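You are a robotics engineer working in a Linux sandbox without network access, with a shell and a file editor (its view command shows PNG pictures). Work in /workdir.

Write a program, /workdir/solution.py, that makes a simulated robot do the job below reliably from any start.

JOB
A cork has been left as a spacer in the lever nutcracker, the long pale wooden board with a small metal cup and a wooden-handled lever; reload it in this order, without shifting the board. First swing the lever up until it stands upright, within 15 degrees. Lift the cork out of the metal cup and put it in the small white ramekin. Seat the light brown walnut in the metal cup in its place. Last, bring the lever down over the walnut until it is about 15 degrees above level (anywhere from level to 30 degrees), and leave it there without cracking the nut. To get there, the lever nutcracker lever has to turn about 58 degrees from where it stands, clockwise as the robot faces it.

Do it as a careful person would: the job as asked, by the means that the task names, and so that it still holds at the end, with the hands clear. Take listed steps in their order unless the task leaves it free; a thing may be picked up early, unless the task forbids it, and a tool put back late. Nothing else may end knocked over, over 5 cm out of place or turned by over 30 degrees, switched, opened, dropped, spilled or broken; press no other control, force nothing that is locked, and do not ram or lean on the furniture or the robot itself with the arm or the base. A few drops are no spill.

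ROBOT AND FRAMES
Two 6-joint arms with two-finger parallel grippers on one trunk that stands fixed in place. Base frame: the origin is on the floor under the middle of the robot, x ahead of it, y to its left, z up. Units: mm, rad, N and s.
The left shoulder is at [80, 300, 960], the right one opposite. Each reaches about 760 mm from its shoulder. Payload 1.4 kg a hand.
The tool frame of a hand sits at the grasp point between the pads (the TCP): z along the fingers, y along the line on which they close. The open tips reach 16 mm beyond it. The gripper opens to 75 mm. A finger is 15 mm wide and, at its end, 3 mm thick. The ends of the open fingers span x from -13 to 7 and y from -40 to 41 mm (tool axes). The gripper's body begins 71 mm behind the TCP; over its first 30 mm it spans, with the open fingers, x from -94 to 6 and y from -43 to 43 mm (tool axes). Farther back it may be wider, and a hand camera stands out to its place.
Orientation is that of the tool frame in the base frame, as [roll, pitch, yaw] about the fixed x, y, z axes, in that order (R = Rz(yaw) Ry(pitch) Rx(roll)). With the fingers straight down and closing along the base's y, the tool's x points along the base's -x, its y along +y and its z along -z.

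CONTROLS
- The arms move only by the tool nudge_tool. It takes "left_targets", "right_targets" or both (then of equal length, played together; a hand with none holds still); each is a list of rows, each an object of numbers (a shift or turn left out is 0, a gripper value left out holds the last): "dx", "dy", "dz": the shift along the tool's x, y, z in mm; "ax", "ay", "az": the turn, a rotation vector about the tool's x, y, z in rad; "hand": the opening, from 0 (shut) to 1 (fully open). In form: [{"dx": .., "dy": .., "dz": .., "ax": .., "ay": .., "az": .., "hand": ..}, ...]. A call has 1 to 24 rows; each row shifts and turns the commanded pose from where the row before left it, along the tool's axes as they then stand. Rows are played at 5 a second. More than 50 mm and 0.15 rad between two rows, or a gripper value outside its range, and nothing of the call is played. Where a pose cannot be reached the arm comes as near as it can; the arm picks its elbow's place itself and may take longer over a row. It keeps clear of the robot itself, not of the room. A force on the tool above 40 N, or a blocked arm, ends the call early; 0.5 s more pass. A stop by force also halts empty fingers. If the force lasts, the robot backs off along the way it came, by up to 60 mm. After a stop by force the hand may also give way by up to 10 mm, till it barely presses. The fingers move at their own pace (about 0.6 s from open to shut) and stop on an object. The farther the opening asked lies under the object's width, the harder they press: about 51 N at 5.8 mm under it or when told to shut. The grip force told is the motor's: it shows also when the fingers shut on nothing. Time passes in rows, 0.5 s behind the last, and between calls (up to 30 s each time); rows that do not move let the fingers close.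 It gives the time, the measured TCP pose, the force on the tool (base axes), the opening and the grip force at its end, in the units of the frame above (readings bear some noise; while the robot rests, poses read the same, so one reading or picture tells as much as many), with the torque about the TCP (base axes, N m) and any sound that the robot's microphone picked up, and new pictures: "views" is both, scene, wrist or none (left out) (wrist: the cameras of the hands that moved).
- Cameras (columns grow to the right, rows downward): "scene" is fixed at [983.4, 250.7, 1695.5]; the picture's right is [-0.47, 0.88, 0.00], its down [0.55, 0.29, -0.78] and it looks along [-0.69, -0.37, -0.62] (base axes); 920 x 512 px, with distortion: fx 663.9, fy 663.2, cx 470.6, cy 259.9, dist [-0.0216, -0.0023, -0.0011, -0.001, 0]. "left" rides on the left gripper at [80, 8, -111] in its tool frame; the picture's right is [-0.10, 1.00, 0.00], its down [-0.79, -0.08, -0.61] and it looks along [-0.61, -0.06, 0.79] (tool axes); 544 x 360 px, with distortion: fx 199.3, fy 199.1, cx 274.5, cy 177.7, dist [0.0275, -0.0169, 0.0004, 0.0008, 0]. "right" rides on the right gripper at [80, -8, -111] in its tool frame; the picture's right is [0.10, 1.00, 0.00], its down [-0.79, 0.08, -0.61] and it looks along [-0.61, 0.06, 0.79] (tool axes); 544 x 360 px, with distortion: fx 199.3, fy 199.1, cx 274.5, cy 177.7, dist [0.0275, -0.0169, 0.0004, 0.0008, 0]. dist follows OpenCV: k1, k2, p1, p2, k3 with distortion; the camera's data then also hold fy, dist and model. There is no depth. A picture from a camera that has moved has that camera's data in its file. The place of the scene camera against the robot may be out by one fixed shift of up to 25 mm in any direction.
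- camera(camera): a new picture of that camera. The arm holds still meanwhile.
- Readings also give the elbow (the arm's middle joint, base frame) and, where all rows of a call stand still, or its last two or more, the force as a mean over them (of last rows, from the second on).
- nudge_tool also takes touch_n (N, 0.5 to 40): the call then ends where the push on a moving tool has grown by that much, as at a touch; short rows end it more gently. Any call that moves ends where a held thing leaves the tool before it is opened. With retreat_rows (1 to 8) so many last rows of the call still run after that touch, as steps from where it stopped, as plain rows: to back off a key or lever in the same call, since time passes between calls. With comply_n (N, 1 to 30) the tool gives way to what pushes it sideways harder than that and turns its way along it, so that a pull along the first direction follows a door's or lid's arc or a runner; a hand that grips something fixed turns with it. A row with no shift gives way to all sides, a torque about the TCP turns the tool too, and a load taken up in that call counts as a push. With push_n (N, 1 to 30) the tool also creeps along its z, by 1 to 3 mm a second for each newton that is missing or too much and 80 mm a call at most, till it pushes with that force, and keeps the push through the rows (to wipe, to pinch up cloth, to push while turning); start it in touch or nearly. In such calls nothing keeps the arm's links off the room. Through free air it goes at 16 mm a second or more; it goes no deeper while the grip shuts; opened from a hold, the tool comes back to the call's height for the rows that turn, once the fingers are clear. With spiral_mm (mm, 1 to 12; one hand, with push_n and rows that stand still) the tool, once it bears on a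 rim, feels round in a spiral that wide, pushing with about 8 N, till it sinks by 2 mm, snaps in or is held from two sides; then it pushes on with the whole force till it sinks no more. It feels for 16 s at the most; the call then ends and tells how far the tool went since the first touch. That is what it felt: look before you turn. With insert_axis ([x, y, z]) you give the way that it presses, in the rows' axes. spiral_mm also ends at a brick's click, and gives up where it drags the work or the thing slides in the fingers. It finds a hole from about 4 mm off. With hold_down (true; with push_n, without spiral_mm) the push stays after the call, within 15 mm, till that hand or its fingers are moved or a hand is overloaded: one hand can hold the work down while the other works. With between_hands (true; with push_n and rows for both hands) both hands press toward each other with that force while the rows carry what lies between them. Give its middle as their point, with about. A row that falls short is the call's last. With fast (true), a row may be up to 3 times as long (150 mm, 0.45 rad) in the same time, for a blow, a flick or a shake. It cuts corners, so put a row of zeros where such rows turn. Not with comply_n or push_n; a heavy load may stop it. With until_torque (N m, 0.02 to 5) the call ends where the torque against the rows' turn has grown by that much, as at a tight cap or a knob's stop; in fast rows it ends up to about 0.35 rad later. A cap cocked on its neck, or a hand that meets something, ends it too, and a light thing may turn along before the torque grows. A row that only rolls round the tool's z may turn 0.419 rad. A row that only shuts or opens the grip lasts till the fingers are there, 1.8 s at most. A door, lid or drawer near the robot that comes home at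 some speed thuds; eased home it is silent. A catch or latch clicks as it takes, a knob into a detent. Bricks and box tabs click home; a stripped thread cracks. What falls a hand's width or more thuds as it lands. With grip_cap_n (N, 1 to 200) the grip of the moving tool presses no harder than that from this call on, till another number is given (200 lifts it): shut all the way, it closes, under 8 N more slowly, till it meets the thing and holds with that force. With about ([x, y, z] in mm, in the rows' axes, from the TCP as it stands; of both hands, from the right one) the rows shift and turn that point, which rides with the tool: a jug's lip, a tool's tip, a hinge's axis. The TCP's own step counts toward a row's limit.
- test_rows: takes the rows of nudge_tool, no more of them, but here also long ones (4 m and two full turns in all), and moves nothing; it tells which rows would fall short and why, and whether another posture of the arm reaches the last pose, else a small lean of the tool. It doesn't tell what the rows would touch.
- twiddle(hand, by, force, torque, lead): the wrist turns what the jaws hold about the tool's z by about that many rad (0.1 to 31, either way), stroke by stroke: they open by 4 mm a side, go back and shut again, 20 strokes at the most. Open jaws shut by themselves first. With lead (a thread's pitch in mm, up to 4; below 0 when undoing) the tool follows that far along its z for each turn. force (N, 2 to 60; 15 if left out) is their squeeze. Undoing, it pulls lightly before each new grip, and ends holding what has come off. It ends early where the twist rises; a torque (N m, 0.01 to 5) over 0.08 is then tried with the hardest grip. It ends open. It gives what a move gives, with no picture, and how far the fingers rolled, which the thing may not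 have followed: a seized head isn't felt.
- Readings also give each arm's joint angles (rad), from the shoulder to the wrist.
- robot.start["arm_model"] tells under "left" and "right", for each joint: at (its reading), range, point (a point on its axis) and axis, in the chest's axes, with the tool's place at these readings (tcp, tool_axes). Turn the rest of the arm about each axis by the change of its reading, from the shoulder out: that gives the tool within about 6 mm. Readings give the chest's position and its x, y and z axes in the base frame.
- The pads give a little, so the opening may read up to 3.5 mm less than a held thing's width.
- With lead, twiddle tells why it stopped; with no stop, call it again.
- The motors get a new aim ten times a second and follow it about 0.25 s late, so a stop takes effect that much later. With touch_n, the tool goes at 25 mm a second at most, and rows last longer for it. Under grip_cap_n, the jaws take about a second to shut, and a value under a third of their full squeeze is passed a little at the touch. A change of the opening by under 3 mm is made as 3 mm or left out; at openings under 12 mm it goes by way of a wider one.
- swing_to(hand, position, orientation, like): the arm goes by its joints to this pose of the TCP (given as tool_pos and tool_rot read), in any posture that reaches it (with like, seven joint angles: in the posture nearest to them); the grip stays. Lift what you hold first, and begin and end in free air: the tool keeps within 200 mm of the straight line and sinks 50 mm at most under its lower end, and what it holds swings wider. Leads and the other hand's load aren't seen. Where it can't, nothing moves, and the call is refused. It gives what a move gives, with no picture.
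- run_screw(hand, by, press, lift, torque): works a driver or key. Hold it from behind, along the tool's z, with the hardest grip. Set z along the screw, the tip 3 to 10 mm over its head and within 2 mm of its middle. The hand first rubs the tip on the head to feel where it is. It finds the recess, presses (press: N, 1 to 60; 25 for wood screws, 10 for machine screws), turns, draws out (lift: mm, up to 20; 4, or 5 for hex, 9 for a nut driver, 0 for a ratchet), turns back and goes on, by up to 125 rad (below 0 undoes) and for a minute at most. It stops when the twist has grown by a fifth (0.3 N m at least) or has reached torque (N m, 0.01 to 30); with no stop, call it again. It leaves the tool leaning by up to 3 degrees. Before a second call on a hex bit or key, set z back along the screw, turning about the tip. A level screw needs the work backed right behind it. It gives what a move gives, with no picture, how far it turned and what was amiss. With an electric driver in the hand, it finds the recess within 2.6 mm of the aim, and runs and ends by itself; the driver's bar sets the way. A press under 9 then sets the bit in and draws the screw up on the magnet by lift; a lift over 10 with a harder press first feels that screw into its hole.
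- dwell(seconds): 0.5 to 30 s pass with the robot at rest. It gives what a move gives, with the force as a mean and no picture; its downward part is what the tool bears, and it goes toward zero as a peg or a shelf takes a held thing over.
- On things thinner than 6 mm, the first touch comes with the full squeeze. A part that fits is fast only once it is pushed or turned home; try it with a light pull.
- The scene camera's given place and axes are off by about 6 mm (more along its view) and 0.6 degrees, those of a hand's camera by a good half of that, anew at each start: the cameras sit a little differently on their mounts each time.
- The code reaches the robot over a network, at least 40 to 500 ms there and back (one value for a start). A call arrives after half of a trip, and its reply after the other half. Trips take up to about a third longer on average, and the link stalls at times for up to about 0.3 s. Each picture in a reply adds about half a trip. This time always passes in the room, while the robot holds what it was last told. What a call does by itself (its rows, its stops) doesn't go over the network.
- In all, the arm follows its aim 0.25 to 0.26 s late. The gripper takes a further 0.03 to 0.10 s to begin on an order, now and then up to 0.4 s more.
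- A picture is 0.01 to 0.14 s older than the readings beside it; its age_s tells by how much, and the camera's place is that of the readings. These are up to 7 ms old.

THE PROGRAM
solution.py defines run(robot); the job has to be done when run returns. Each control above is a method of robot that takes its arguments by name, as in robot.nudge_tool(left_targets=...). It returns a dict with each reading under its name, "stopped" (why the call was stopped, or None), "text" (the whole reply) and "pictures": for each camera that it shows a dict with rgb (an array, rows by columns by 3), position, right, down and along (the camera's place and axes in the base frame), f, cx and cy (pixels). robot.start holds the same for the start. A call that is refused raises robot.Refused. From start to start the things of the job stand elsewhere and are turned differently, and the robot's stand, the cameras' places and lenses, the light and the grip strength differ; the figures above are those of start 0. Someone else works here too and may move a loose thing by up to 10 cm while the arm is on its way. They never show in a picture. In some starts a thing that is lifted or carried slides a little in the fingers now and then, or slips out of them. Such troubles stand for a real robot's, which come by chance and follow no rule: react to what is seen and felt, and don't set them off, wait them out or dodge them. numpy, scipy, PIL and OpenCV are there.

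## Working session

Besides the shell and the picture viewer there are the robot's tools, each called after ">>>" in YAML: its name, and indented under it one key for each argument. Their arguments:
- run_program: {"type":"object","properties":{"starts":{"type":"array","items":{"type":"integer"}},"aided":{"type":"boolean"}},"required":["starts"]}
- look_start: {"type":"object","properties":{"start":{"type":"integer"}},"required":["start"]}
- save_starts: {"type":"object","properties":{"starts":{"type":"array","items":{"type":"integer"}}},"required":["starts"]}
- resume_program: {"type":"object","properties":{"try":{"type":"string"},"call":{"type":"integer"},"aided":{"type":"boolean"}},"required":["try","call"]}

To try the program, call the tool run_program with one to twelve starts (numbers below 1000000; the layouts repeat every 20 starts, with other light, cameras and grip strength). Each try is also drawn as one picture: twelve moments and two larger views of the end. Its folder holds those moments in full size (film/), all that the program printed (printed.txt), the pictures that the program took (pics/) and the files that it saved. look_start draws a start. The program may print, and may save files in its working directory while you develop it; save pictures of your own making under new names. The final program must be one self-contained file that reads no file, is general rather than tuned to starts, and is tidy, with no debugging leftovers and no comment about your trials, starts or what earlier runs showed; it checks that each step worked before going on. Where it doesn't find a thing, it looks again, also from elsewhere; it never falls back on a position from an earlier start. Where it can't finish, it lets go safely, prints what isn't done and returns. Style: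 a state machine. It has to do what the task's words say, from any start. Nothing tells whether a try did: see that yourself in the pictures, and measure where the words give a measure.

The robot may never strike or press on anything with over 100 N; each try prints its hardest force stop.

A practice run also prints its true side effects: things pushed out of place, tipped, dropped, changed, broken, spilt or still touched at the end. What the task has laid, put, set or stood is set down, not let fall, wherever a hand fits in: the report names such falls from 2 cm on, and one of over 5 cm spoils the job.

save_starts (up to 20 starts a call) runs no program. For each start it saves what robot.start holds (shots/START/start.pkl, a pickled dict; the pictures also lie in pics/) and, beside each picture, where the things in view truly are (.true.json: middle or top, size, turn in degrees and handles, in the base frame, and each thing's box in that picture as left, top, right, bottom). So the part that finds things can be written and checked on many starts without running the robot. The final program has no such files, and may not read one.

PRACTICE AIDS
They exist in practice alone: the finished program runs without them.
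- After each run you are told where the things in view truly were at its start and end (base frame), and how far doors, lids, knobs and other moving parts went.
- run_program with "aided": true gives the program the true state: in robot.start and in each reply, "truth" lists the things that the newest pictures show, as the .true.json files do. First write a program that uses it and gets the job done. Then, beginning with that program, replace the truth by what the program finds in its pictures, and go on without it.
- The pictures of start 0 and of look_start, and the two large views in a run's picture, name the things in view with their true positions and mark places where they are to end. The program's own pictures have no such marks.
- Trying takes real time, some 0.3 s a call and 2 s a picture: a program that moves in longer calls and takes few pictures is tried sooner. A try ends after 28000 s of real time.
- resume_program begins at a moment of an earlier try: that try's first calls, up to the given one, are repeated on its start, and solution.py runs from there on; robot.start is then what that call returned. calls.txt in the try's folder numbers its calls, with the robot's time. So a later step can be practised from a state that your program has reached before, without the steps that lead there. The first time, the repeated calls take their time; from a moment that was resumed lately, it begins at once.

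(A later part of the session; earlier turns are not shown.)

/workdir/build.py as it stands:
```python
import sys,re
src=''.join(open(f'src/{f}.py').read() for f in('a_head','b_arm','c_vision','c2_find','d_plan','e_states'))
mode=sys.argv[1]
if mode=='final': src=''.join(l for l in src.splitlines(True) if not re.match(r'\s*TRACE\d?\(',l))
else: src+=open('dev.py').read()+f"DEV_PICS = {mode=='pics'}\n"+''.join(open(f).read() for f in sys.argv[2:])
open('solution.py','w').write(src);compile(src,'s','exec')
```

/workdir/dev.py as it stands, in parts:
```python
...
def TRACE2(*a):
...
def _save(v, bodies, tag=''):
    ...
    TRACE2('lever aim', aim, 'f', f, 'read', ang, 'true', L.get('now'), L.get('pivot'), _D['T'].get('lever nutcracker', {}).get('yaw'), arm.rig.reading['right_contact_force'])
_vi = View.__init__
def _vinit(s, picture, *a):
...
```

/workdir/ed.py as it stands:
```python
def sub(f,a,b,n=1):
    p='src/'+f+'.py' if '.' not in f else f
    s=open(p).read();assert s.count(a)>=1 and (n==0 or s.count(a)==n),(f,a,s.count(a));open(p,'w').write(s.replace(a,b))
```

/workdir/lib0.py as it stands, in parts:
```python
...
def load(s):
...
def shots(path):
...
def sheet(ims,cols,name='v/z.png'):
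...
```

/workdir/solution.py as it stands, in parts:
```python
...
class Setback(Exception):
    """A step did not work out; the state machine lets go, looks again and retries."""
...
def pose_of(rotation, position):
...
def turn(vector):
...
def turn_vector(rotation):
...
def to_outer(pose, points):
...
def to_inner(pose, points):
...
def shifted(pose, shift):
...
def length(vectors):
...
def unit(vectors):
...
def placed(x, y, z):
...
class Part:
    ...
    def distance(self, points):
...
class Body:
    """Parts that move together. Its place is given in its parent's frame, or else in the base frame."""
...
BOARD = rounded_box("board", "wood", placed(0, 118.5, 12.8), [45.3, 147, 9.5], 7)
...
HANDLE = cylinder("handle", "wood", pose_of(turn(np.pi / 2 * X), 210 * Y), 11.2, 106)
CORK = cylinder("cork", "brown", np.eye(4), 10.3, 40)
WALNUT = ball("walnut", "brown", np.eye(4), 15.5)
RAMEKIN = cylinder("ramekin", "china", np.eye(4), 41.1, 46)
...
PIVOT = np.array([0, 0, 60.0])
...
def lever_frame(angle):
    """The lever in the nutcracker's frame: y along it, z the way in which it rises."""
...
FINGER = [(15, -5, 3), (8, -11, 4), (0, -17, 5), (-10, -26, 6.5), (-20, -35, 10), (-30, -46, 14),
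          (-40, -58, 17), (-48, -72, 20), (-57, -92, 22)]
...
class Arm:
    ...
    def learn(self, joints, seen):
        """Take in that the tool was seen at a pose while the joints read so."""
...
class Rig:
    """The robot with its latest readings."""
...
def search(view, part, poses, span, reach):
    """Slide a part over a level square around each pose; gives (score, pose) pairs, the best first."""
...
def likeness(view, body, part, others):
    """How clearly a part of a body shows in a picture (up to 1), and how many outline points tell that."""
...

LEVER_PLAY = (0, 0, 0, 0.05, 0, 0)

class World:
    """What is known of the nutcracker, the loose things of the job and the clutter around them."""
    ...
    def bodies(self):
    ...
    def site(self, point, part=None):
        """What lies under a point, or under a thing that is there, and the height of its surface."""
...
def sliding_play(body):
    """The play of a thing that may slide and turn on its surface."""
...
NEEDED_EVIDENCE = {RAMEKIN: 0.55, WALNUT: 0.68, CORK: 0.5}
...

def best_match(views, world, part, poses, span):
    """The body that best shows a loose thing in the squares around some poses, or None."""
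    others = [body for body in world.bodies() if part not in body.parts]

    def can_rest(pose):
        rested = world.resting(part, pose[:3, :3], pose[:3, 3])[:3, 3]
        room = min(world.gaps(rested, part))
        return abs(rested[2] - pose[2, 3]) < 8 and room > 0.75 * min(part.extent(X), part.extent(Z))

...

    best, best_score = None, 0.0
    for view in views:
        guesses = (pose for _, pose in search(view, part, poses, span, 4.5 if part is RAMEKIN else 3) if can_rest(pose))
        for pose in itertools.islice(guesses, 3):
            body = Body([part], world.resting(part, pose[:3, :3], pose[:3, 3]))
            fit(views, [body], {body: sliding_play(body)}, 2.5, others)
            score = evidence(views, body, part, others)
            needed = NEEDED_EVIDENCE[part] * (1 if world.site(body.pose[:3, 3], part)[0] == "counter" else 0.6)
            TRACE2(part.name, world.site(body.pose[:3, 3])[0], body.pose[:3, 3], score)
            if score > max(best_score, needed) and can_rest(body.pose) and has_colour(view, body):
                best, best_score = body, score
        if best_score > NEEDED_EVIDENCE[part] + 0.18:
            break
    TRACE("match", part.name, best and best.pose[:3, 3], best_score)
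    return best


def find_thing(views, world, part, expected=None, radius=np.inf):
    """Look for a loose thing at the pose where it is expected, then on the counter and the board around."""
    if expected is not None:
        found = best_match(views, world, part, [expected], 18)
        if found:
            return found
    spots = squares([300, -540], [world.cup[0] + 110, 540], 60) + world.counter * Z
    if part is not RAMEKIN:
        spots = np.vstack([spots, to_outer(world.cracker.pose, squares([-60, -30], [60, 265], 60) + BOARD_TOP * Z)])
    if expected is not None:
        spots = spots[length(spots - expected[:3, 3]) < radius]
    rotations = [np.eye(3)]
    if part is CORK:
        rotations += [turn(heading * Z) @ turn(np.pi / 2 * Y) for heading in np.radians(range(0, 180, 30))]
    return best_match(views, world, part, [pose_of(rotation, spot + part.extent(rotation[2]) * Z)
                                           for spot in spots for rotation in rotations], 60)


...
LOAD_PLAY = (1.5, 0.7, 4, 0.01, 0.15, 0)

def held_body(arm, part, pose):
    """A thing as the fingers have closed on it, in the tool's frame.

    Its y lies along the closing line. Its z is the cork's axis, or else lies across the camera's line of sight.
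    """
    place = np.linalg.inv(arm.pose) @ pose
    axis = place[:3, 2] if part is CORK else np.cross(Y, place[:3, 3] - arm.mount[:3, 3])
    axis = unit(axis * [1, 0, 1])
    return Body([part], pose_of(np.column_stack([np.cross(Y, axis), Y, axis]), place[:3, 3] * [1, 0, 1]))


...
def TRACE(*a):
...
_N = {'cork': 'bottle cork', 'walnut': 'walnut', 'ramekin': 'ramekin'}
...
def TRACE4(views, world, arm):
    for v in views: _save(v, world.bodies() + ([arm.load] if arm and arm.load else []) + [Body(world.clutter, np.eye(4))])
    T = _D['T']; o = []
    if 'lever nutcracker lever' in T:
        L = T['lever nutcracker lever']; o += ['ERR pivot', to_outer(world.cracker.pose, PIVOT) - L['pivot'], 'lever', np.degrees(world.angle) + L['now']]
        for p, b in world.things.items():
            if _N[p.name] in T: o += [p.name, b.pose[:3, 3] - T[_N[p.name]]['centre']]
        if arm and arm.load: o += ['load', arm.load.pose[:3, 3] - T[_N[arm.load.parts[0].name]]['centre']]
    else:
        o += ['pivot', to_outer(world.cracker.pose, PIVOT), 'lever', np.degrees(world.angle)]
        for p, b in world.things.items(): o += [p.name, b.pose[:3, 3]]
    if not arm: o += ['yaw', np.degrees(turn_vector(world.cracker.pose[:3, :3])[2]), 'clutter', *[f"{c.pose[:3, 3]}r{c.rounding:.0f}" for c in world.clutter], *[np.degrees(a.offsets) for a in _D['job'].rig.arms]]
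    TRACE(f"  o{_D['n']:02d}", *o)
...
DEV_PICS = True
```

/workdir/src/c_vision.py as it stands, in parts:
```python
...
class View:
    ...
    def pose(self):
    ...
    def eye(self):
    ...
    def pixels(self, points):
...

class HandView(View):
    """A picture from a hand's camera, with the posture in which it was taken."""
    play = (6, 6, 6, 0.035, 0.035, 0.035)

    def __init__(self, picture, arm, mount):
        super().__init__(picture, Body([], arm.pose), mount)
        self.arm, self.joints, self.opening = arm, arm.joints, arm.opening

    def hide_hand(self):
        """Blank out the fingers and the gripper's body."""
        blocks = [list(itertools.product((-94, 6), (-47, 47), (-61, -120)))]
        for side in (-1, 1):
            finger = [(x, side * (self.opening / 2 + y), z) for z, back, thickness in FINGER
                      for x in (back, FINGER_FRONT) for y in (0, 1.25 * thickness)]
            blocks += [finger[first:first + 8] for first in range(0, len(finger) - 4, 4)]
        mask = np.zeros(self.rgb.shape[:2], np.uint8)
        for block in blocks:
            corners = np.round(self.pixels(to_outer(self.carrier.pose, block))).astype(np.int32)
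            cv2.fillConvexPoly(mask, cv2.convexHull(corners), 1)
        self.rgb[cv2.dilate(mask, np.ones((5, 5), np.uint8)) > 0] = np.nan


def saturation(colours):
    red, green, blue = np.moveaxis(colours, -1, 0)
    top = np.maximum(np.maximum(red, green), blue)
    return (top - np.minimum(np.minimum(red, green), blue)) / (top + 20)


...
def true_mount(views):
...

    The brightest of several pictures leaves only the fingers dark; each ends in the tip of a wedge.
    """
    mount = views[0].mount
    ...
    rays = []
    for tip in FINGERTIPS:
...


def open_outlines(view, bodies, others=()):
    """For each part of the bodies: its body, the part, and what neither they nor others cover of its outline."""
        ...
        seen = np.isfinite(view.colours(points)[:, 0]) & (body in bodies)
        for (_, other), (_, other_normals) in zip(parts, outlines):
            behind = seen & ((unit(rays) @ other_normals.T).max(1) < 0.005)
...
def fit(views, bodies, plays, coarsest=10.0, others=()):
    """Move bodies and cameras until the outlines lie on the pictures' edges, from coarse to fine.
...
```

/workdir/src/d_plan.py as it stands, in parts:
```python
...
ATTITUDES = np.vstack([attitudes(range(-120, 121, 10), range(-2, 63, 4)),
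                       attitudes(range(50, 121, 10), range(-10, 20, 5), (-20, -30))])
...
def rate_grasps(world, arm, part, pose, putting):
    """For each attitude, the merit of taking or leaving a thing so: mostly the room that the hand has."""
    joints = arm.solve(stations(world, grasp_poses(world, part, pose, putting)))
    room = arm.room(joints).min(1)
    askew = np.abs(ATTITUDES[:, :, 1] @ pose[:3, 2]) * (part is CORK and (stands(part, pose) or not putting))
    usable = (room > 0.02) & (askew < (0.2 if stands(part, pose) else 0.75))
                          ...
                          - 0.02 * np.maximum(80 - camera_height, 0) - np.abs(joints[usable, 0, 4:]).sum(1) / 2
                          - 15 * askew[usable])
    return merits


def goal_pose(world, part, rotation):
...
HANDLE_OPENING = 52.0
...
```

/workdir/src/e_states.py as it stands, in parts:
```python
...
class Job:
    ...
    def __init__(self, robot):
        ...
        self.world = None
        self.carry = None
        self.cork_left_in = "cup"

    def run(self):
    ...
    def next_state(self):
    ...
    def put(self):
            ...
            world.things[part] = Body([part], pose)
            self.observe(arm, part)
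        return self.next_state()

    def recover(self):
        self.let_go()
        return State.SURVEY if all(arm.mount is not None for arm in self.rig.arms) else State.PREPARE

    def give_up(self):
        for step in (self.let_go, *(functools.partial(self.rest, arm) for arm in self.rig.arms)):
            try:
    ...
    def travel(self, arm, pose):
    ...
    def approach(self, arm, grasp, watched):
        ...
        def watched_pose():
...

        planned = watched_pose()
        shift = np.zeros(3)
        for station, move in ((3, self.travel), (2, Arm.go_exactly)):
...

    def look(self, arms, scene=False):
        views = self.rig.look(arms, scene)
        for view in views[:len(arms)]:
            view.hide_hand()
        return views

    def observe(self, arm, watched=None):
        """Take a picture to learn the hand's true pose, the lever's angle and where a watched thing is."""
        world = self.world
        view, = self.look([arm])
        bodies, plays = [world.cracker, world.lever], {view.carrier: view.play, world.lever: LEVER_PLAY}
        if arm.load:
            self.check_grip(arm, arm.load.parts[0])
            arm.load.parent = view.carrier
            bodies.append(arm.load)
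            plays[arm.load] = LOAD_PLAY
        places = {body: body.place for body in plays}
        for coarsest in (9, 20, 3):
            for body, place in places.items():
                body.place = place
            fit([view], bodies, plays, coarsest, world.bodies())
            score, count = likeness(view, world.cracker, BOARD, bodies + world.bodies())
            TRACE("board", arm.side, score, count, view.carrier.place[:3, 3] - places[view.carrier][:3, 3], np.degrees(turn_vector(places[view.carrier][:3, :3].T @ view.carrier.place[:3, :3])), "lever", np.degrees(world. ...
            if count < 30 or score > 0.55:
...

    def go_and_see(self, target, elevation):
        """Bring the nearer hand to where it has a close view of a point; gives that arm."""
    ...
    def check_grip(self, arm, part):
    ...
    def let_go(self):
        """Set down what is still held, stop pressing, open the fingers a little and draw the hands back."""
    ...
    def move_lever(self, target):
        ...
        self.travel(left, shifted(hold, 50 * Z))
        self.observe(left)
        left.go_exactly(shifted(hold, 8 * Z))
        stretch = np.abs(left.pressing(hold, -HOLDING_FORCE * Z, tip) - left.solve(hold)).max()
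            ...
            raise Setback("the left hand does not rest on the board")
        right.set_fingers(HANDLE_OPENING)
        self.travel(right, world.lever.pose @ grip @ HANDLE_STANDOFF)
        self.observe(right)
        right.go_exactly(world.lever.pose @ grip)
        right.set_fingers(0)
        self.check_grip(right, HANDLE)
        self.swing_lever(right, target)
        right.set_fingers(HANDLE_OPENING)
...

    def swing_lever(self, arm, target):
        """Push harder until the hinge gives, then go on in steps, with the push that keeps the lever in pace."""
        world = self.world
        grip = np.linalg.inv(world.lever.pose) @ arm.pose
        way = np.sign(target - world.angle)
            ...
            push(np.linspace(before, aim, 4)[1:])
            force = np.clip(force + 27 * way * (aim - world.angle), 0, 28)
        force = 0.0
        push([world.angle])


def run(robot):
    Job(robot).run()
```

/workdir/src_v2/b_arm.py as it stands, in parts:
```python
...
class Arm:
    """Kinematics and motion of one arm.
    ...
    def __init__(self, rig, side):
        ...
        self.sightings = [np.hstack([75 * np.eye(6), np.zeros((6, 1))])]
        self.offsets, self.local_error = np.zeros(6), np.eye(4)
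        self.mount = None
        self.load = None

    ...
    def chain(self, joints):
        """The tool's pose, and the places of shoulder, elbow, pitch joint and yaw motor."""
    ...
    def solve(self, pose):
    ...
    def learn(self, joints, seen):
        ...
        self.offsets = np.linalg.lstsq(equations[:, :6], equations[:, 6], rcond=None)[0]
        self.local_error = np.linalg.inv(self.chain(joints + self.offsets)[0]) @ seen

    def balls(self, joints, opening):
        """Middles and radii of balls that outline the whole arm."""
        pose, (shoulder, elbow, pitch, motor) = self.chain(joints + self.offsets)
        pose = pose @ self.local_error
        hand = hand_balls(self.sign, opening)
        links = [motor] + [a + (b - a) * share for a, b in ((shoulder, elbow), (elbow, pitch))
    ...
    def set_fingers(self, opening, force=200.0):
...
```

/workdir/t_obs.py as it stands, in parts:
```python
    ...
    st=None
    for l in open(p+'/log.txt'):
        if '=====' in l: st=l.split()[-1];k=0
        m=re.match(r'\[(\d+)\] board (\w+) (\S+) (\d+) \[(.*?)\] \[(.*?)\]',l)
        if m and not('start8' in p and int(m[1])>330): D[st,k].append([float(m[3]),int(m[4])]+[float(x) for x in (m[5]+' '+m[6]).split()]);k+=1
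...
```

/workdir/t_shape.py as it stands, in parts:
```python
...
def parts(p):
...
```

```bash
cd /workdir && cat > t_replay.py <<'E'
import re,sys,glob,warnings,pickle
from lib0 import shots,sheet
import solution as S
from solution import *
S.TRACE=S.TRACE2=lambda *a:None
np.set_printoptions(suppress=True,precision=1,linewidth=200,sign=' ',floatmode='fixed')
class Rob:
    class Refused(Exception):pass
vec=lambda s:np.array([float(x) for x in s.split()])
def cases(p):
    D=shots(p);L=open(p+'/log.txt').read().split('\n');yaw=0;seen=set();st=None
    for i,l in enumerate(L):
        m=re.search(r' yaw (\S+)',l)
        if m: yaw=float(m[1])
        if '=====' in l: st=l.split()[-1];k=0
        m=re.match(r'\[(\d+)\] board (\w+)',l)
        if not m or m[1] in seen or (p.endswith('012_start8') and int(m[1])>330): continue
        seen.add(m[1]);o=next(x for x in L[i:] if 'ERR' in x)
        n,r,T,A=next(d for d in D if f"{d[1]['t']:.0f}"==m[1] and m[2] in d[1]['pictures'])
        def make(r=r,T=T,A=A,o=o,side=m[2],yaw=yaw,err=np.eye(4)):
            rb=Rob();rb.start=r;g=Rig(rb)
            for a in g.arms: a.local_error=np.linalg.inv(a.pose)@A[a.side][0];a.mount=A[a.side][1]
            arm=getattr(g,side);arm.local_error=arm.local_error@err;LV=T['lever nutcracker lever']
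            w=World(pose_of(turn(np.radians(yaw)*Z),LV['pivot']+vec(re.search(r'pivot \[(.*?)\]',o)[1])-PIVOT));w.lever.place=lever_frame(np.radians(-LV['now']-.4))
            for part in(RAMEKIN,WALNUT,CORK):
                e=re.search(part.name+r' \[(.*?)\]',o)
                if e: w.things[part]=Body([part],placed(*(T[S._N[part.name]]['centre']+vec(e[1]))))
            e=re.search(r'load \[(.*?)\]',o)
            if e:
                part=CORK if CORK not in w.things else WALNUT
                arm.load=held_body(arm,part,arm.pose@np.linalg.inv(A[side][0])@placed(*(T[S._N[part.name]]['centre']+vec(e[1]))))
            return g,arm,w,HandView(r['pictures'][side],arm,arm.mount)
        yield f"{p[5:]} t{m[1]} {m[2][0]} {st[:5]}{k}",make
        k+=1
def draw(v,bodies,name):
    im=cv2.cvtColor(v.raw,cv2.COLOR_RGB2BGR);im[np.isnan(v.rgb[...,0])]//=2
    for b,p,P,N in open_outlines(v,bodies):
        for u in v.pixels(P): cv2.circle(im,tuple(int(x) for x in np.round(u)),0,(255,0,255) if p.finish!='metal' else (0,255,0),-1)
    cv2.putText(im,name,(5,15),0,.5,(0,0,255));return im
def diff(a,b): return np.r_[b[:3,3]-a[:3,3],np.degrees(turn_vector(b[:3,:3]@a[:3,:3].T))]
E
python - <<'E'
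from ed import sub
import re
s=open('src/e_states.py').read()
a=s.index('    def look(self, arms, scene=False):');b=s.index('    def go_and_see')
s=s[:a]+'''    def look(self, arms, scene=False):
        views = self.rig.look(arms, scene)
        for view, arm in itertools.product(views, self.rig.arms):
            view.hide_hand(arm)
        return views

    def observe(self, arm, watched=None):
        """Take a picture to learn the hand's true pose, and where a watched thing or the handle is."""
        world = self.world
        view, = self.look([arm])
        if arm.load:
            self.check_grip(arm, arm.load.parts[0])
        if not locate_hand(view, world, arm.load, watched):
            TRACE4([view], world, arm)
            raise Setback("the nutcracker is not where it was")
        if watched in world.things and not locate_thing(view, world, watched):
            TRACE4([view], world, arm)
            raise Setback(f"the {watched.name} is not where it was")
        arm.learn(view.joints, view.carrier.pose)
        TRACE4([view], world, arm)
        return view

'''+s[b:]
s=s.replace('''        self.observe(left)
        left.go_exactly''','''        self.observe(left, HANDLE)
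        left.go_exactly''').replace('self.observe(right)\n','self.observe(right, HANDLE)\n').replace('self.observe(left)\n','self.observe(left, HANDLE)\n')
open('src/e_states.py','w').write(s)

s=open('src/c_vision.py').read()
a=s.index('class HandView');b=s.index('def saturation')
s=s[:a].rstrip('\n')+'''

    def hide_hand(self, arm):
        """Blank out an arm's fingers and its gripper's body."""
        blocks = [list(itertools.product((-94, 6), (-47, 47), (-61, -120)))]
        for side in (-1, 1):
            finger = [(x, side * (arm.opening / 2 + y), z) for z, back, thickness in FINGER
                      for x in (back, FINGER_FRONT) for y in (0, 1.25 * thickness)]
            blocks += [finger[first:first + 8] for first in range(0, len(finger) - 4, 4)]
        mask = np.zeros(self.rgb.shape[:2], np.uint8)
        for corners in to_outer(arm.pose, blocks):
            if to_inner(self.pose, corners)[:, 2].min() > 20:
                cv2.fillConvexPoly(mask, cv2.convexHull(np.round(self.pixels(corners)).astype(np.int32)), 1)
        self.rgb[cv2.dilate(mask, np.ones((5, 5), np.uint8)) > 0] = np.nan


class HandView(View):
    """A picture from a hand's camera, with the posture in which it was taken."""
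    play = (6, 6, 6, 0.035, 0.035, 0.035)

    def __init__(self, picture, arm, mount):
        super().__init__(picture, Body([], arm.pose), mount)
        self.arm, self.joints = arm, arm.joints


'''+s[b:]
open('src/c_vision.py','w').write(s)
sub('c_vision','''        for (_, other), (_, other_normals) in zip''','''        if part.name == BOARD.name:
            # At a grazing angle its top mirrors the room, so that its far edges do not show.
            seen &= (unit(rays)[:, 2] < -GRAZING) | (normals[:, 2] < 0.5)
        for (_, other), (_, other_normals) in zip''')
sub('c_vision','''def open_outlines(''','''GRAZING = 0.25


def open_outlines(''')
sub('c2_find','''def held_body(''','''HAND_PLAY = (3.5, 3.5, 3.5, 0.014, 0.014, 0.014)
SCALES = (5, 12)


def locate_hand(view, world, load, watched):
    """Correct the pose of a view's hand and of its load by all that is in sight. Tells whether that fits."""
    landmarks = [world.cracker, world.lever] + [body for part, body in world.things.items() if part not in (CORK, watched)]
    plays = {view.carrier: HAND_PLAY, world.lever: LEVER_PLAY}
    if load:
        load.parent, plays[load] = view.carrier, LOAD_PLAY
        landmarks.append(load)
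    places = {body: body.place for body in plays}
    for coarsest in SCALES:
        fit([view], landmarks, plays, coarsest, world.bodies())
        score, count = likeness(view, world.cracker, BOARD, landmarks + world.bodies())
        TRACE("board", view.arm.side, score, count, view.carrier.place[:3, 3] - places[view.carrier][:3, 3], np.degrees(turn_vector(places[view.carrier][:3, :3].T @ view.carrier.place[:3, :3])), "lever", np.degrees(world.angle))
        if watched is not HANDLE:
            world.lever.place = places[world.lever]
        if count < 30 or score > 0.55:
            return True
        for body, place in places.items():
            body.place = place
    return False


def locate_thing(view, world, part):
    """Find a loose thing anew in a close view, also if it was moved. Tells whether it was found."""
    expected = world.things[part].pose
    thing = find_thing([view], world, part, expected, 150)
    if not thing:
        return False
    world.things[part] = thing
    fit([view], [world.cracker, thing], {view.carrier: 0.4 * np.array(HAND_PLAY), thing: sliding_play(thing)}, 2.5,
        world.bodies())
    shift, sight = (thing.pose - expected)[:3, 3], unit((expected[:3, 3] - view.eye) * [1, 1, 0])
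    if part is CORK and length(shift) < 22:
        # Its mottled outline tells the bearing well, but not the distance.
        thing.place = shifted(thing.place, -0.9 * (shift @ sight) * sight)
    return True


def held_body(''')
sub('c2_find','LEVER_PLAY = (0, 0, 0, 0.05, 0, 0)','LEVER_PLAY = (0, 0, 0, 0.025, 0, 0)')
sub('c2_find','''def best_match(views, world, part, poses, span):''','''def best_match(views, world, part, poses, span, expected=False):''')
sub('c2_find','''            needed = NEEDED_EVIDENCE[part] * (1 if world.site(body.pose[:3, 3], part)[0] == "counter" else 0.6)
''','''            on_counter = world.site(body.pose[:3, 3], part)[0] == "counter"
            needed = NEEDED_EVIDENCE[part] * (1 if on_counter else 0.65) * (0.7 if expected else 1)
''')
sub('c2_find','[expected], 18)','[expected], 18, expected=True)')
E
python build.py pics
cat > t_loc.py <<'E'
from t_replay import *
from multiprocessing import Pool
def one(p):
    rnd=np.random.default_rng(0);out=[]
    for name,make in cases(p):
        res=[]
        for k in range(4):
            err=pose_of(turn(rnd.normal(0,.012,3)),rnd.normal(0,3,3)) if k else np.eye(4)
            g,arm,w,v=make(err=err)
            for a in g.arms: v.hide_hand(a)
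            p0=v.carrier.place
            ok=locate_hand(v,w,arm.load,HANDLE if name.split()[-1][0] in 'RL' else None)
            if not k: first=v.carrier.place;d=diff(p0,first);sc=likeness(v,w.cracker,BOARD,w.bodies());im=draw(v,w.bodies()+([arm.load] if arm.load else []),name)
            else: res.append(length(diff(first,v.carrier.place)[:3]))
        out.append((name,sc,d,np.array(res),im))
    return out
if __name__=='__main__':
    R=sum(Pool(2).map(one,sys.argv[1:]),[])
    for k in sorted({r[0].split()[-1] for r in R}):
        v=[r for r in R if r[0].endswith(k)];d=np.array([r[2] for r in v]);e=np.array([r[3] for r in v])
        print(k,len(v),'min %.2f'%min([r[1][0] for r in v if r[1][1]>=30]+[1]),'rms',np.sqrt((d**2).mean(0)),'max',np.abs(d).max(0),'repeat %.1f %.1f'%(e.mean(),e.max()))
    R=[r for r in R if not r[0].endswith('LOWER1')];R.sort(key=lambda r:-max(length(r[2][:3]),1.6*r[3].max()))
    for r in R[:9]: print(r[0],'%.2f %d'%r[1],r[2],r[3])
    sheet([r[4] for r in R[:9]],3)
E
export OMP_NUM_THREADS=1 OPENBLAS_NUM_THREADS=1; time python t_loc.py runs/01[012]_*
```

```text
LOWER0 10 min 0.73 rms [ 2.9  2.2  1.9  0.4  0.4  0.4] max [ 5.1  4.2  2.6  0.8  0.7  0.8] repeat 1.0 4.0
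LOWER1 10 min 1.00 rms [ 1.7  2.3  1.9  0.4  0.3  0.2] max [ 2.9  5.5  3.8  0.8  0.5  0.4] repeat 2.9 10.6
LOWER2 10 min 0.94 rms [ 1.5  1.1  1.3  0.3  0.5  0.3] max [ 3.4  3.0  2.8  0.5  1.1  0.6] repeat 1.1 3.5
PICK0 29 min 0.71 rms [ 2.7  2.1  3.2  0.5  0.6  0.6] max [  5.0   6.1  11.2   1.3   2.2   1.5] repeat 1.4 5.9
PICK1 28 min 0.70 rms [ 2.1  2.0  1.5  0.2  0.5  0.5] max [ 5.5  5.4  3.5  0.6  1.6  1.2] repeat 1.2 4.8
PUT0 27 min 0.81 rms [ 2.5  2.2  3.0  0.4  0.6  0.6] max [ 5.3  5.0  7.3  1.0  2.1  1.5] repeat 1.1 2.9
PUT1 27 min 0.75 rms [ 2.0  2.2  1.1  0.2  0.4  0.3] max [ 7.6  6.1  3.4  0.5  1.1  0.7] repeat 1.0 3.1
PUT2 26 min 0.79 rms [ 2.2  1.8  1.9  0.5  0.4  0.4] max [ 8.2  3.5  7.6  1.7  1.2  1.0] repeat 1.2 4.4
RAISE0 11 min 0.89 rms [ 3.3  4.9  4.5  0.5  0.4  0.5] max [ 6.4  7.7  9.5  0.9  0.8  0.9] repeat 0.6 2.6
RAISE1 11 min 0.85 rms [ 8.5  5.7  6.9  2.0  0.6  0.5] max [ 18.1  10.9  19.1   3.7   1.2   1.2] repeat 1.6 21.8
RAISE2 11 min 0.81 rms [ 1.0  1.1  1.8  0.3  0.6  0.6] max [ 1.9  2.2  4.8  0.5  1.4  1.8] repeat 1.1 4.1
SURVE0 3 min 0.98 rms [ 2.8  2.2  0.8  0.2  0.3  0.2] max [ 4.1  3.4  1.3  0.3  0.5  0.3] repeat 1.4 3.4
SURVE1 1 min 0.93 rms [ 3.8  0.6  7.0  0.5  0.1  0.3] max [ 3.8  0.6  7.0  0.5  0.1  0.3] repeat 0.7 1.0
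012_start6 t68 r RAISE1 0.85 30 [-5.0  3.4 19.1  3.7 -1.1  0.6] [ 21.8   5.6   2.2]
010_start2 t65 r RAISE1 1.00 34 [18.1 -8.8  5.6 -2.9 -0.7 -1.2] [ 0.9  1.6  0.7]
011_start17 t84 r RAISE1 0.87 32 [  8.3 -10.9   5.4  -2.5   0.2  -0.5] [ 0.7  0.6  0.7]
012_start1 t69 r RAISE1 0.92 30 [-13.0   1.1  -4.8   0.3   1.2   0.5] [ 0.7  1.0  0.5]
012_start17 t85 r RAISE1 0.97 32 [  7.4 -10.1   5.3  -2.4   0.2  -0.5] [ 1.0  0.9  0.6]
012_start6 t116 r PICK0 0.95 57 [-3.2  1.2 11.2  0.9 -2.2 -0.4] [ 2.3  1.2  3.2]
012_start8 t204 r PUT2 0.99 41 [-8.2 -0.2 -7.6  1.7  1.2  0.9] [ 4.4  2.7  3.3]
012_start3 t48 l RAISE0 0.99 107 [-3.7  0.5 -9.5  0.0  0.1  0.3] [ 0.1  0.3  0.7]
011_start17 t349 l PICK0 0.86 93 [-1.5  2.3 -1.6  0.3 -0.0 -0.1] [ 5.9  3.4  2.3]
real	0m44.061s
user	1m20.751s
sys	0m1.026s
```

View /workdir/v/z.png

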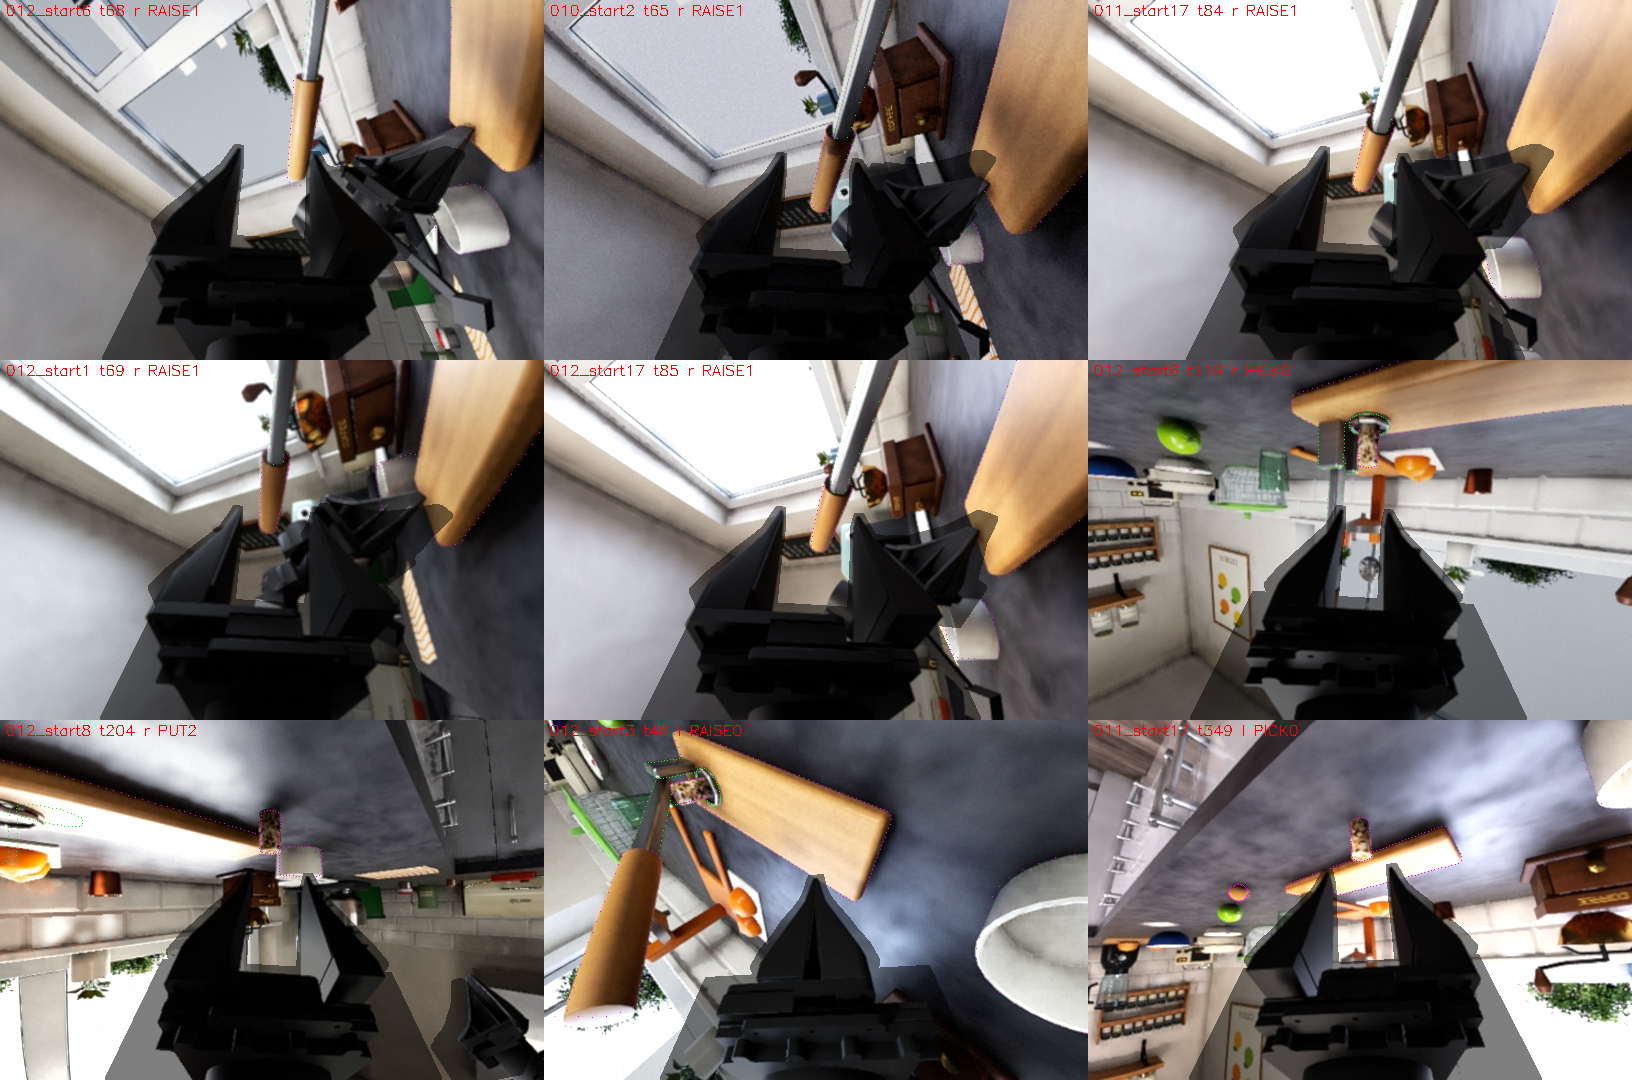

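```bash
cd /workdir && export OMP_NUM_THREADS=1 OPENBLAS_NUM_THREADS=1; cat > t_sight.py <<'E'
from t_replay import *
from multiprocessing import Pool
def one(p):
    out={'left':[],'right':[]};D=shots(p)
    # survey sightings, against the true world
    for name,make in cases(p):
        if 'start8' in p and 165<int(name.split()[1][1:])<215: continue
        g,arm,w,v=make()
        for a in g.arms: v.hide_hand(a)
        if not out['left']:
            for n,r,T,A in D[3:5]:
                rb=Rob();rb.start=r;g2=Rig(rb)
                for a in g2.arms:
                    u=HandView(r['pictures'][a.side],a,A[a.side][1]);u.hide_hand(a);fit([u],w.bodies(),{u.carrier:u.play},14)
                    T0=np.linalg.inv(w.cracker.pose@np.linalg.inv(placed(*(T['lever nutcracker lever']['pivot']-PIVOT))))
                    out[a.side].append(('SURV',u.joints,u.carrier.pose,a.base,T0))
        S.SCALES=(10,) if name.endswith('RAISE1') else (5,);S.HAND_PLAY=(6,6,6,.03,.03,.03)
        locate_hand(v,w,arm.load,None)
        if not name.endswith('LOWER1') and likeness(v,w.cracker,BOARD,[])[1]>25: out[arm.side].append((name.split()[-1],v.joints,v.carrier.pose,arm.base,T0))
    return p,out
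if __name__=='__main__': pickle.dump(Pool(2).map(one,sys.argv[1:]),open('sight.pkl','wb'))
E
python t_sight.py runs/01[012]_*; cat > t_model.py <<'E'
from t_replay import *
R=pickle.load(open('sight.pkl','rb'))
a=Arm.__new__(Arm)
def feats(q,seen,base):
    a.base=base;m=a.chain(q)[0];P=np.vstack([a.chain(q+1e-5*np.eye(6))[0],[seen]])
    e=np.hstack([P[:,:3,3]-m[:3,3],200*turn_vector(P[:,:3,:3]@m[:3,:3].T)]);J=e[:6].T/1e-5
    Rm=m[:3,:3];tool=np.block([[Rm,0*Rm],[0*Rm,200*Rm]]);r=m[:3,3]-[500,0,950]
    wor=np.block([[np.eye(3),np.cross(np.eye(3),r).T],[0*Rm,200*np.eye(3)]])
    com=Rm@[-44,0,-120];grav=J[2]+np.cross(J[3:].T/200,com)[:,2]
    return dict(off=J,gain=J*(q-[0,.4,1.6,-.3,0,0]),toolt=tool[:,:3],toolr=tool[:,3:],wt=wor[:,:3],wr=wor[:,3:],flex=J*grav/[500,500,500,150,100,100],back=J*np.tanh(grav/10),
        s1=np.hstack([J*np.sin(q),J*np.cos(q)]),s2=np.hstack([J*np.sin(2*q),J*np.cos(2*q)]),s3=np.hstack([J*np.sin(4*q),J*np.cos(4*q)])),e[6]
DATA=[[(s[0],)+feats(*s[1:4]) for s in o[k]] for p,o in R for k in o]
def test(**pri):
    res={};fin=[]
    for seq in DATA:
        A=[np.hstack([f[k]*s for k,s in pri.items()]) for n,f,e in seq];b=[e for n,f,e in seq]
        for i in range(2,len(seq)+1):
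            M=np.vstack(A[:i])/2;x=np.linalg.solve(M.T@M+np.eye(M.shape[1]),M.T@np.concatenate(b[:i])/2)
            if i<len(seq): res.setdefault(seq[i][0],[]).append(b[i]-A[i]@x)
        fin+=[b[i]-A[i]@x for i in range(len(seq))]
    res['fit']=fin
    print(' '.join(f"{k} {np.sqrt((np.array(res[k])[:,:3]**2).sum(1).mean()):.1f}/{np.sqrt((np.array(res[k])[:,3:]**2).sum(1).mean())/3.5:.1f}" for k in('RAISE0','RAISE1','PICK0','PUT0','LOWER0','fit')),pri)
if __name__=='__main__':
  test(off=.027)
  for k,s in dict(gain=.02,toolt=3,toolr=.01,wt=4,wr=.01,flex=.02,back=.01,s1=.02,s2=.01,s3=.01).items(): test(off=.027,**{k:s})
  test(off=.027,gain=.02,wt=3,wr=.007);test(off=.02,s1=.02,s2=.007,wt=3,wr=.007);test(off=.02,s1=.02,s2=.007,wt=3,wr=.007,toolt=2,toolr=.007)
E
python t_model.py
```

```text
RAISE0 7.2/1.0 RAISE1 11.7/2.1 PICK0 5.1/1.2 PUT0 4.9/1.2 LOWER0 4.2/0.9 fit 4.1/1.0 {'off': 0.027}
RAISE0 6.0/1.2 RAISE1 13.2/2.7 PICK0 5.4/1.5 PUT0 4.7/1.2 LOWER0 3.7/0.9 fit 3.5/0.9 {'off': 0.027, 'gain': 0.02}
RAISE0 7.0/1.0 RAISE1 13.9/1.9 PICK0 5.2/1.3 PUT0 5.5/1.2 LOWER0 3.7/0.9 fit 3.7/0.9 {'off': 0.027, 'toolt': 3}
RAISE0 6.8/1.1 RAISE1 11.3/2.1 PICK0 5.0/1.3 PUT0 4.9/1.3 LOWER0 3.8/0.9 fit 3.9/0.9 {'off': 0.027, 'toolr': 0.01}
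RAISE0 6.7/1.0 RAISE1 10.8/1.9 PICK0 4.5/1.2 PUT0 4.3/1.1 LOWER0 3.0/0.9 fit 3.1/0.9 {'off': 0.027, 'wt': 4}
RAISE0 7.1/0.9 RAISE1 10.4/1.8 PICK0 5.2/1.3 PUT0 4.6/1.2 LOWER0 4.0/0.9 fit 3.6/0.9 {'off': 0.027, 'wr': 0.01}
RAISE0 7.8/1.0 RAISE1 12.1/2.0 PICK0 4.6/1.3 PUT0 5.0/1.2 LOWER0 3.9/0.9 fit 3.8/0.9 {'off': 0.027, 'flex': 0.02}
RAISE0 7.2/1.0 RAISE1 11.8/2.1 PICK0 4.9/1.2 PUT0 5.0/1.2 LOWER0 4.1/1.0 fit 4.1/0.9 {'off': 0.027, 'back': 0.01}
RAISE0 6.3/1.0 RAISE1 12.1/2.7 PICK0 5.5/1.5 PUT0 4.8/1.2 LOWER0 3.7/0.9 fit 3.3/0.9 {'off': 0.027, 's1': 0.02}
RAISE0 6.3/1.0 RAISE1 11.5/2.3 PICK0 5.4/1.3 PUT0 5.4/1.4 LOWER0 3.9/0.9 fit 3.3/0.9 {'off': 0.027, 's2': 0.01}
RAISE0 6.6/1.1 RAISE1 11.0/2.3 PICK0 6.1/1.3 PUT0 5.8/1.3 LOWER0 4.0/1.0 fit 3.2/0.8 {'off': 0.027, 's3': 0.01}
RAISE0 6.4/1.0 RAISE1 11.7/2.0 PICK0 4.8/1.4 PUT0 4.6/1.1 LOWER0 3.1/0.8 fit 2.9/0.8 {'off': 0.027, 'gain': 0.02, 'wt': 3, 'wr': 0.007}
RAISE0 6.3/1.0 RAISE1 11.4/2.6 PICK0 5.1/1.4 PUT0 4.9/1.2 LOWER0 3.4/0.9 fit 2.8/0.8 {'off': 0.02, 's1': 0.02, 's2': 0.007, 'wt': 3, 'wr': 0.007}
RAISE0 6.2/1.0 RAISE1 11.9/2.5 PICK0 4.9/1.4 PUT0 5.0/1.2 LOWER0 3.2/0.9 fit 2.5/0.7 {'off': 0.02, 's1': 0.02, 's2': 0.007, 'wt': 3, 'wr': 0.007, 'toolt': 2, 'toolr': 0.007}
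```

```bash
cd /workdir && export OMP_NUM_THREADS=1 OPENBLAS_NUM_THREADS=1; python - <<'E'
from ed import sub
sub('b_arm','''        self.offsets, self.local_error = np.zeros(6), np.eye(4)
        self.mount = None
''','''        self.sighted_postures = []
        self.offsets, self.local_error = np.zeros(6), np.eye(4)
        self.failed_attitudes = []
        self.mount = None
''')
sub('b_arm','''        self.local_error = np.linalg.inv(self.chain(joints + self.offsets)[0]) @ seen
''','''        self.local_error = np.linalg.inv(self.chain(joints + self.offsets)[0]) @ seen
        self.sighted_postures.append(joints)

    def doubt(self):
        """A factor of about 1 on the errors to be expected; it grows away from the postures that were seen."""
        return 0.6 + 1.3 * min([np.abs(self.joints - joints).max() for joints in self.sighted_postures] + [1.3])
''')
sub('c2_find','''HAND_PLAY = (3.5, 3.5, 3.5, 0.014, 0.014, 0.014)
SCALES = (5, 12)
''','''HAND_PLAY = np.array([3.2, 3.2, 3.2, 0.013, 0.013, 0.013])
''')
sub('c2_find','view.carrier: HAND_PLAY, world','view.carrier: view.arm.doubt() * HAND_PLAY, world')
sub('c2_find','for coarsest in SCALES:','for coarsest in (5 * view.arm.doubt(), 16):')
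sub('c2_find','0.4 * np.array(HAND_PLAY)','0.4 * HAND_PLAY')
sub('d_plan','''                          - 15 * askew[usable])
    return merits
''','''                          - 15 * askew[usable])
    failures = sum(np.exp(-(length(turn_vector(failed.T @ ATTITUDES)) / 0.35) ** 2) for failed in arm.failed_attitudes)
    return merits - 4 * np.clip(failures - 1, 0, 3)
''')
sub('d_plan','''mostly the room that the hand has."""''','''mostly the room that the hand has.

    Attitudes like those that have failed more than once count for less.
    """''')
sub('e_states','''        self.carry = None
        self.cork_left_in''','''        self.carry = None
        self.attempt = None
        self.cork_left_in''')
sub('e_states','''    def recover(self):
        self.let_go()''','''    def recover(self):
        if self.attempt:
            arm, rotation = self.attempt
            arm.failed_attitudes.append(rotation)
        self.let_go()
        self.attempt = None''')
sub('e_states','''        planned = watched_pose()
''','''        self.attempt = arm, grasp[:3, :3]
        planned = watched_pose()
''')
sub('e_states','''            self.observe(arm, part)
        return self.next_state()''','''            self.observe(arm, part)
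        self.attempt = None
        return self.next_state()''')
sub('e_states','''        right.set_fingers(HANDLE_OPENING)
        self.travel(right''','''        board = Body(world.cracker.parts, world.cracker.place)
        self.track_board(board, (8, 8, 8, 0.03, 0.03, 0.03), 9)
        right.set_fingers(HANDLE_OPENING)
        self.travel(right''')
sub('e_states','self.swing_lever(right, target)','self.swing_lever(right, target, board)')
sub('e_states','''    def swing_lever(self, arm, target):
        """Push harder until the hinge gives, then go on in steps, with the push that keeps the lever in pace."""
        world = self.world
''','''    def track_board(self, board, play, coarsest):
        """Fit a body to the board as the hand that holds it down sees it."""
        views = self.look([self.rig.left])
        fit(views, [board], {board: play}, coarsest, [self.world.lever])
        TRACE6(views[0], board)

    def swing_lever(self, arm, target, board):
        """Push harder until the hinge gives, then go on in steps, with the push that keeps the lever in pace.

        If the board's hinge end begins to slide sideways, the hand steers against that.
        """
        world, home = self.world, board.pose
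''')
sub('e_states','''way * (aim - world.angle), 0, 28)
''','''way * (aim - world.angle), 0, 28)
            self.track_board(board, (3, 1, 0, 0, 0, 0.012), 3)
            drift = to_inner(home, board.pose[:3, 3])
            TRACE2("drift", drift)
            if length(drift) > 15:
                raise Setback("the board slides")
            grip = shifted(grip, -0.8 * np.clip(drift[0], -4, 4) * X)
''')
sub('dev.py','''_vi = View''','''def TRACE6(v, board):
    if DEV_PICS: _save(v, [board], 'track')
_vi = View''')
E
python build.py pics; sed -i 's/^            return g,arm,w,HandView/            arm.doubt=lambda:2.2 if (st,k)==("RAISE_LEVER",1) else .8 if k else 1.4\n            return g,arm,w,HandView/' t_replay.py; python t_loc.py runs/01[012]_* | cut -c1-150
```

```text
LOWER0 10 min 0.73 rms [ 3.0  2.3  1.9  0.4  0.5  0.4] max [ 5.7  4.4  2.6  0.8  0.8  0.9] repeat 0.7 3.6
LOWER1 10 min 1.00 rms [ 1.4  2.0  1.6  0.3  0.2  0.1] max [ 2.7  4.8  3.3  0.7  0.3  0.3] repeat 2.6 10.2
LOWER2 10 min 0.94 rms [ 1.3  1.1  1.2  0.3  0.3  0.3] max [ 3.0  3.0  2.4  0.4  0.8  0.5] repeat 1.4 3.7
PICK0 29 min 0.71 rms [ 2.9  2.2  3.4  0.6  0.7  0.6] max [  5.1   6.0  11.6   1.5   2.5   1.5] repeat 1.1 5.0
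PICK1 28 min 0.69 rms [ 1.9  1.8  1.4  0.2  0.4  0.4] max [ 4.5  4.6  3.1  0.4  1.2  0.8] repeat 1.5 4.8
PUT0 27 min 0.81 rms [ 2.7  2.3  3.0  0.5  0.6  0.7] max [ 5.7  6.3  7.4  1.1  2.1  1.7] repeat 0.8 2.4
PUT1 27 min 0.76 rms [ 1.6  2.0  1.1  0.2  0.3  0.3] max [ 6.0  5.7  3.4  0.4  0.8  0.6] repeat 1.3 5.8
PUT2 26 min 0.79 rms [ 2.0  1.7  1.8  0.5  0.3  0.3] max [ 7.1  3.1  7.7  1.5  1.3  1.0] repeat 1.7 10.4
RAISE0 11 min 0.89 rms [ 3.3  4.9  4.6  0.5  0.5  0.6] max [ 6.5  7.8  9.6  0.9  0.9  0.9] repeat 0.4 2.2
RAISE1 11 min 0.82 rms [ 10.6   6.0   7.1   2.1   1.1   0.6] max [ 19.6  11.7  19.4   3.9   3.0   1.2] repeat 0.5 1.5
RAISE2 11 min 0.81 rms [ 1.0  1.1  1.6  0.3  0.5  0.6] max [ 1.8  2.2  4.3  0.5  1.0  1.7] repeat 1.5 4.5
SURVE0 3 min 0.98 rms [ 2.9  2.3  1.0  0.2  0.3  0.2] max [ 4.1  3.5  1.6  0.3  0.5  0.3] repeat 1.1 2.9
SURVE1 1 min 0.93 rms [ 3.4  0.3  6.5  0.4  0.0  0.3] max [ 3.4  0.3  6.5  0.4  0.0  0.3] repeat 1.0 1.5
012_start6 t68 r RAISE1 0.82 34 [-18.4  -0.1  19.4   3.9  -3.0  -0.8] [ 0.9  0.3  0.5]
010_start2 t65 r RAISE1 1.00 34 [19.6 -8.3  6.5 -3.1 -0.1 -1.2] [ 0.2  0.1  0.2]
012_start8 t204 r PUT2 0.99 41 [-7.1  0.6 -7.7  1.5  1.3  0.7] [ 10.4   2.8   2.7]
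011_start17 t84 r RAISE1 0.90 33 [  8.9 -11.0   6.3  -2.7   0.7  -0.5] [ 1.1  0.3  0.8]
012_start17 t85 r RAISE1 1.00 32 [  7.8 -11.7   5.8  -2.4   0.5  -0.5] [ 0.3  1.5  0.4]
012_start1 t69 r RAISE1 0.95 31 [-13.5   0.7  -4.1   0.4   1.5   0.4] [ 0.4  0.7  0.6]
012_start6 t116 r PICK0 0.97 58 [-5.1  2.1 11.6  0.8 -2.5 -0.3] [ 2.2  1.3  2.2]
012_start3 t48 l RAISE0 0.99 107 [-3.7  0.5 -9.6  0.0  0.1  0.3] [ 0.1  0.2  0.5]
012_start6 t148 r PUT0 0.97 61 [ 2.3  6.3  7.4  0.1 -2.1 -1.7] [ 1.5  0.4  0.3]
```

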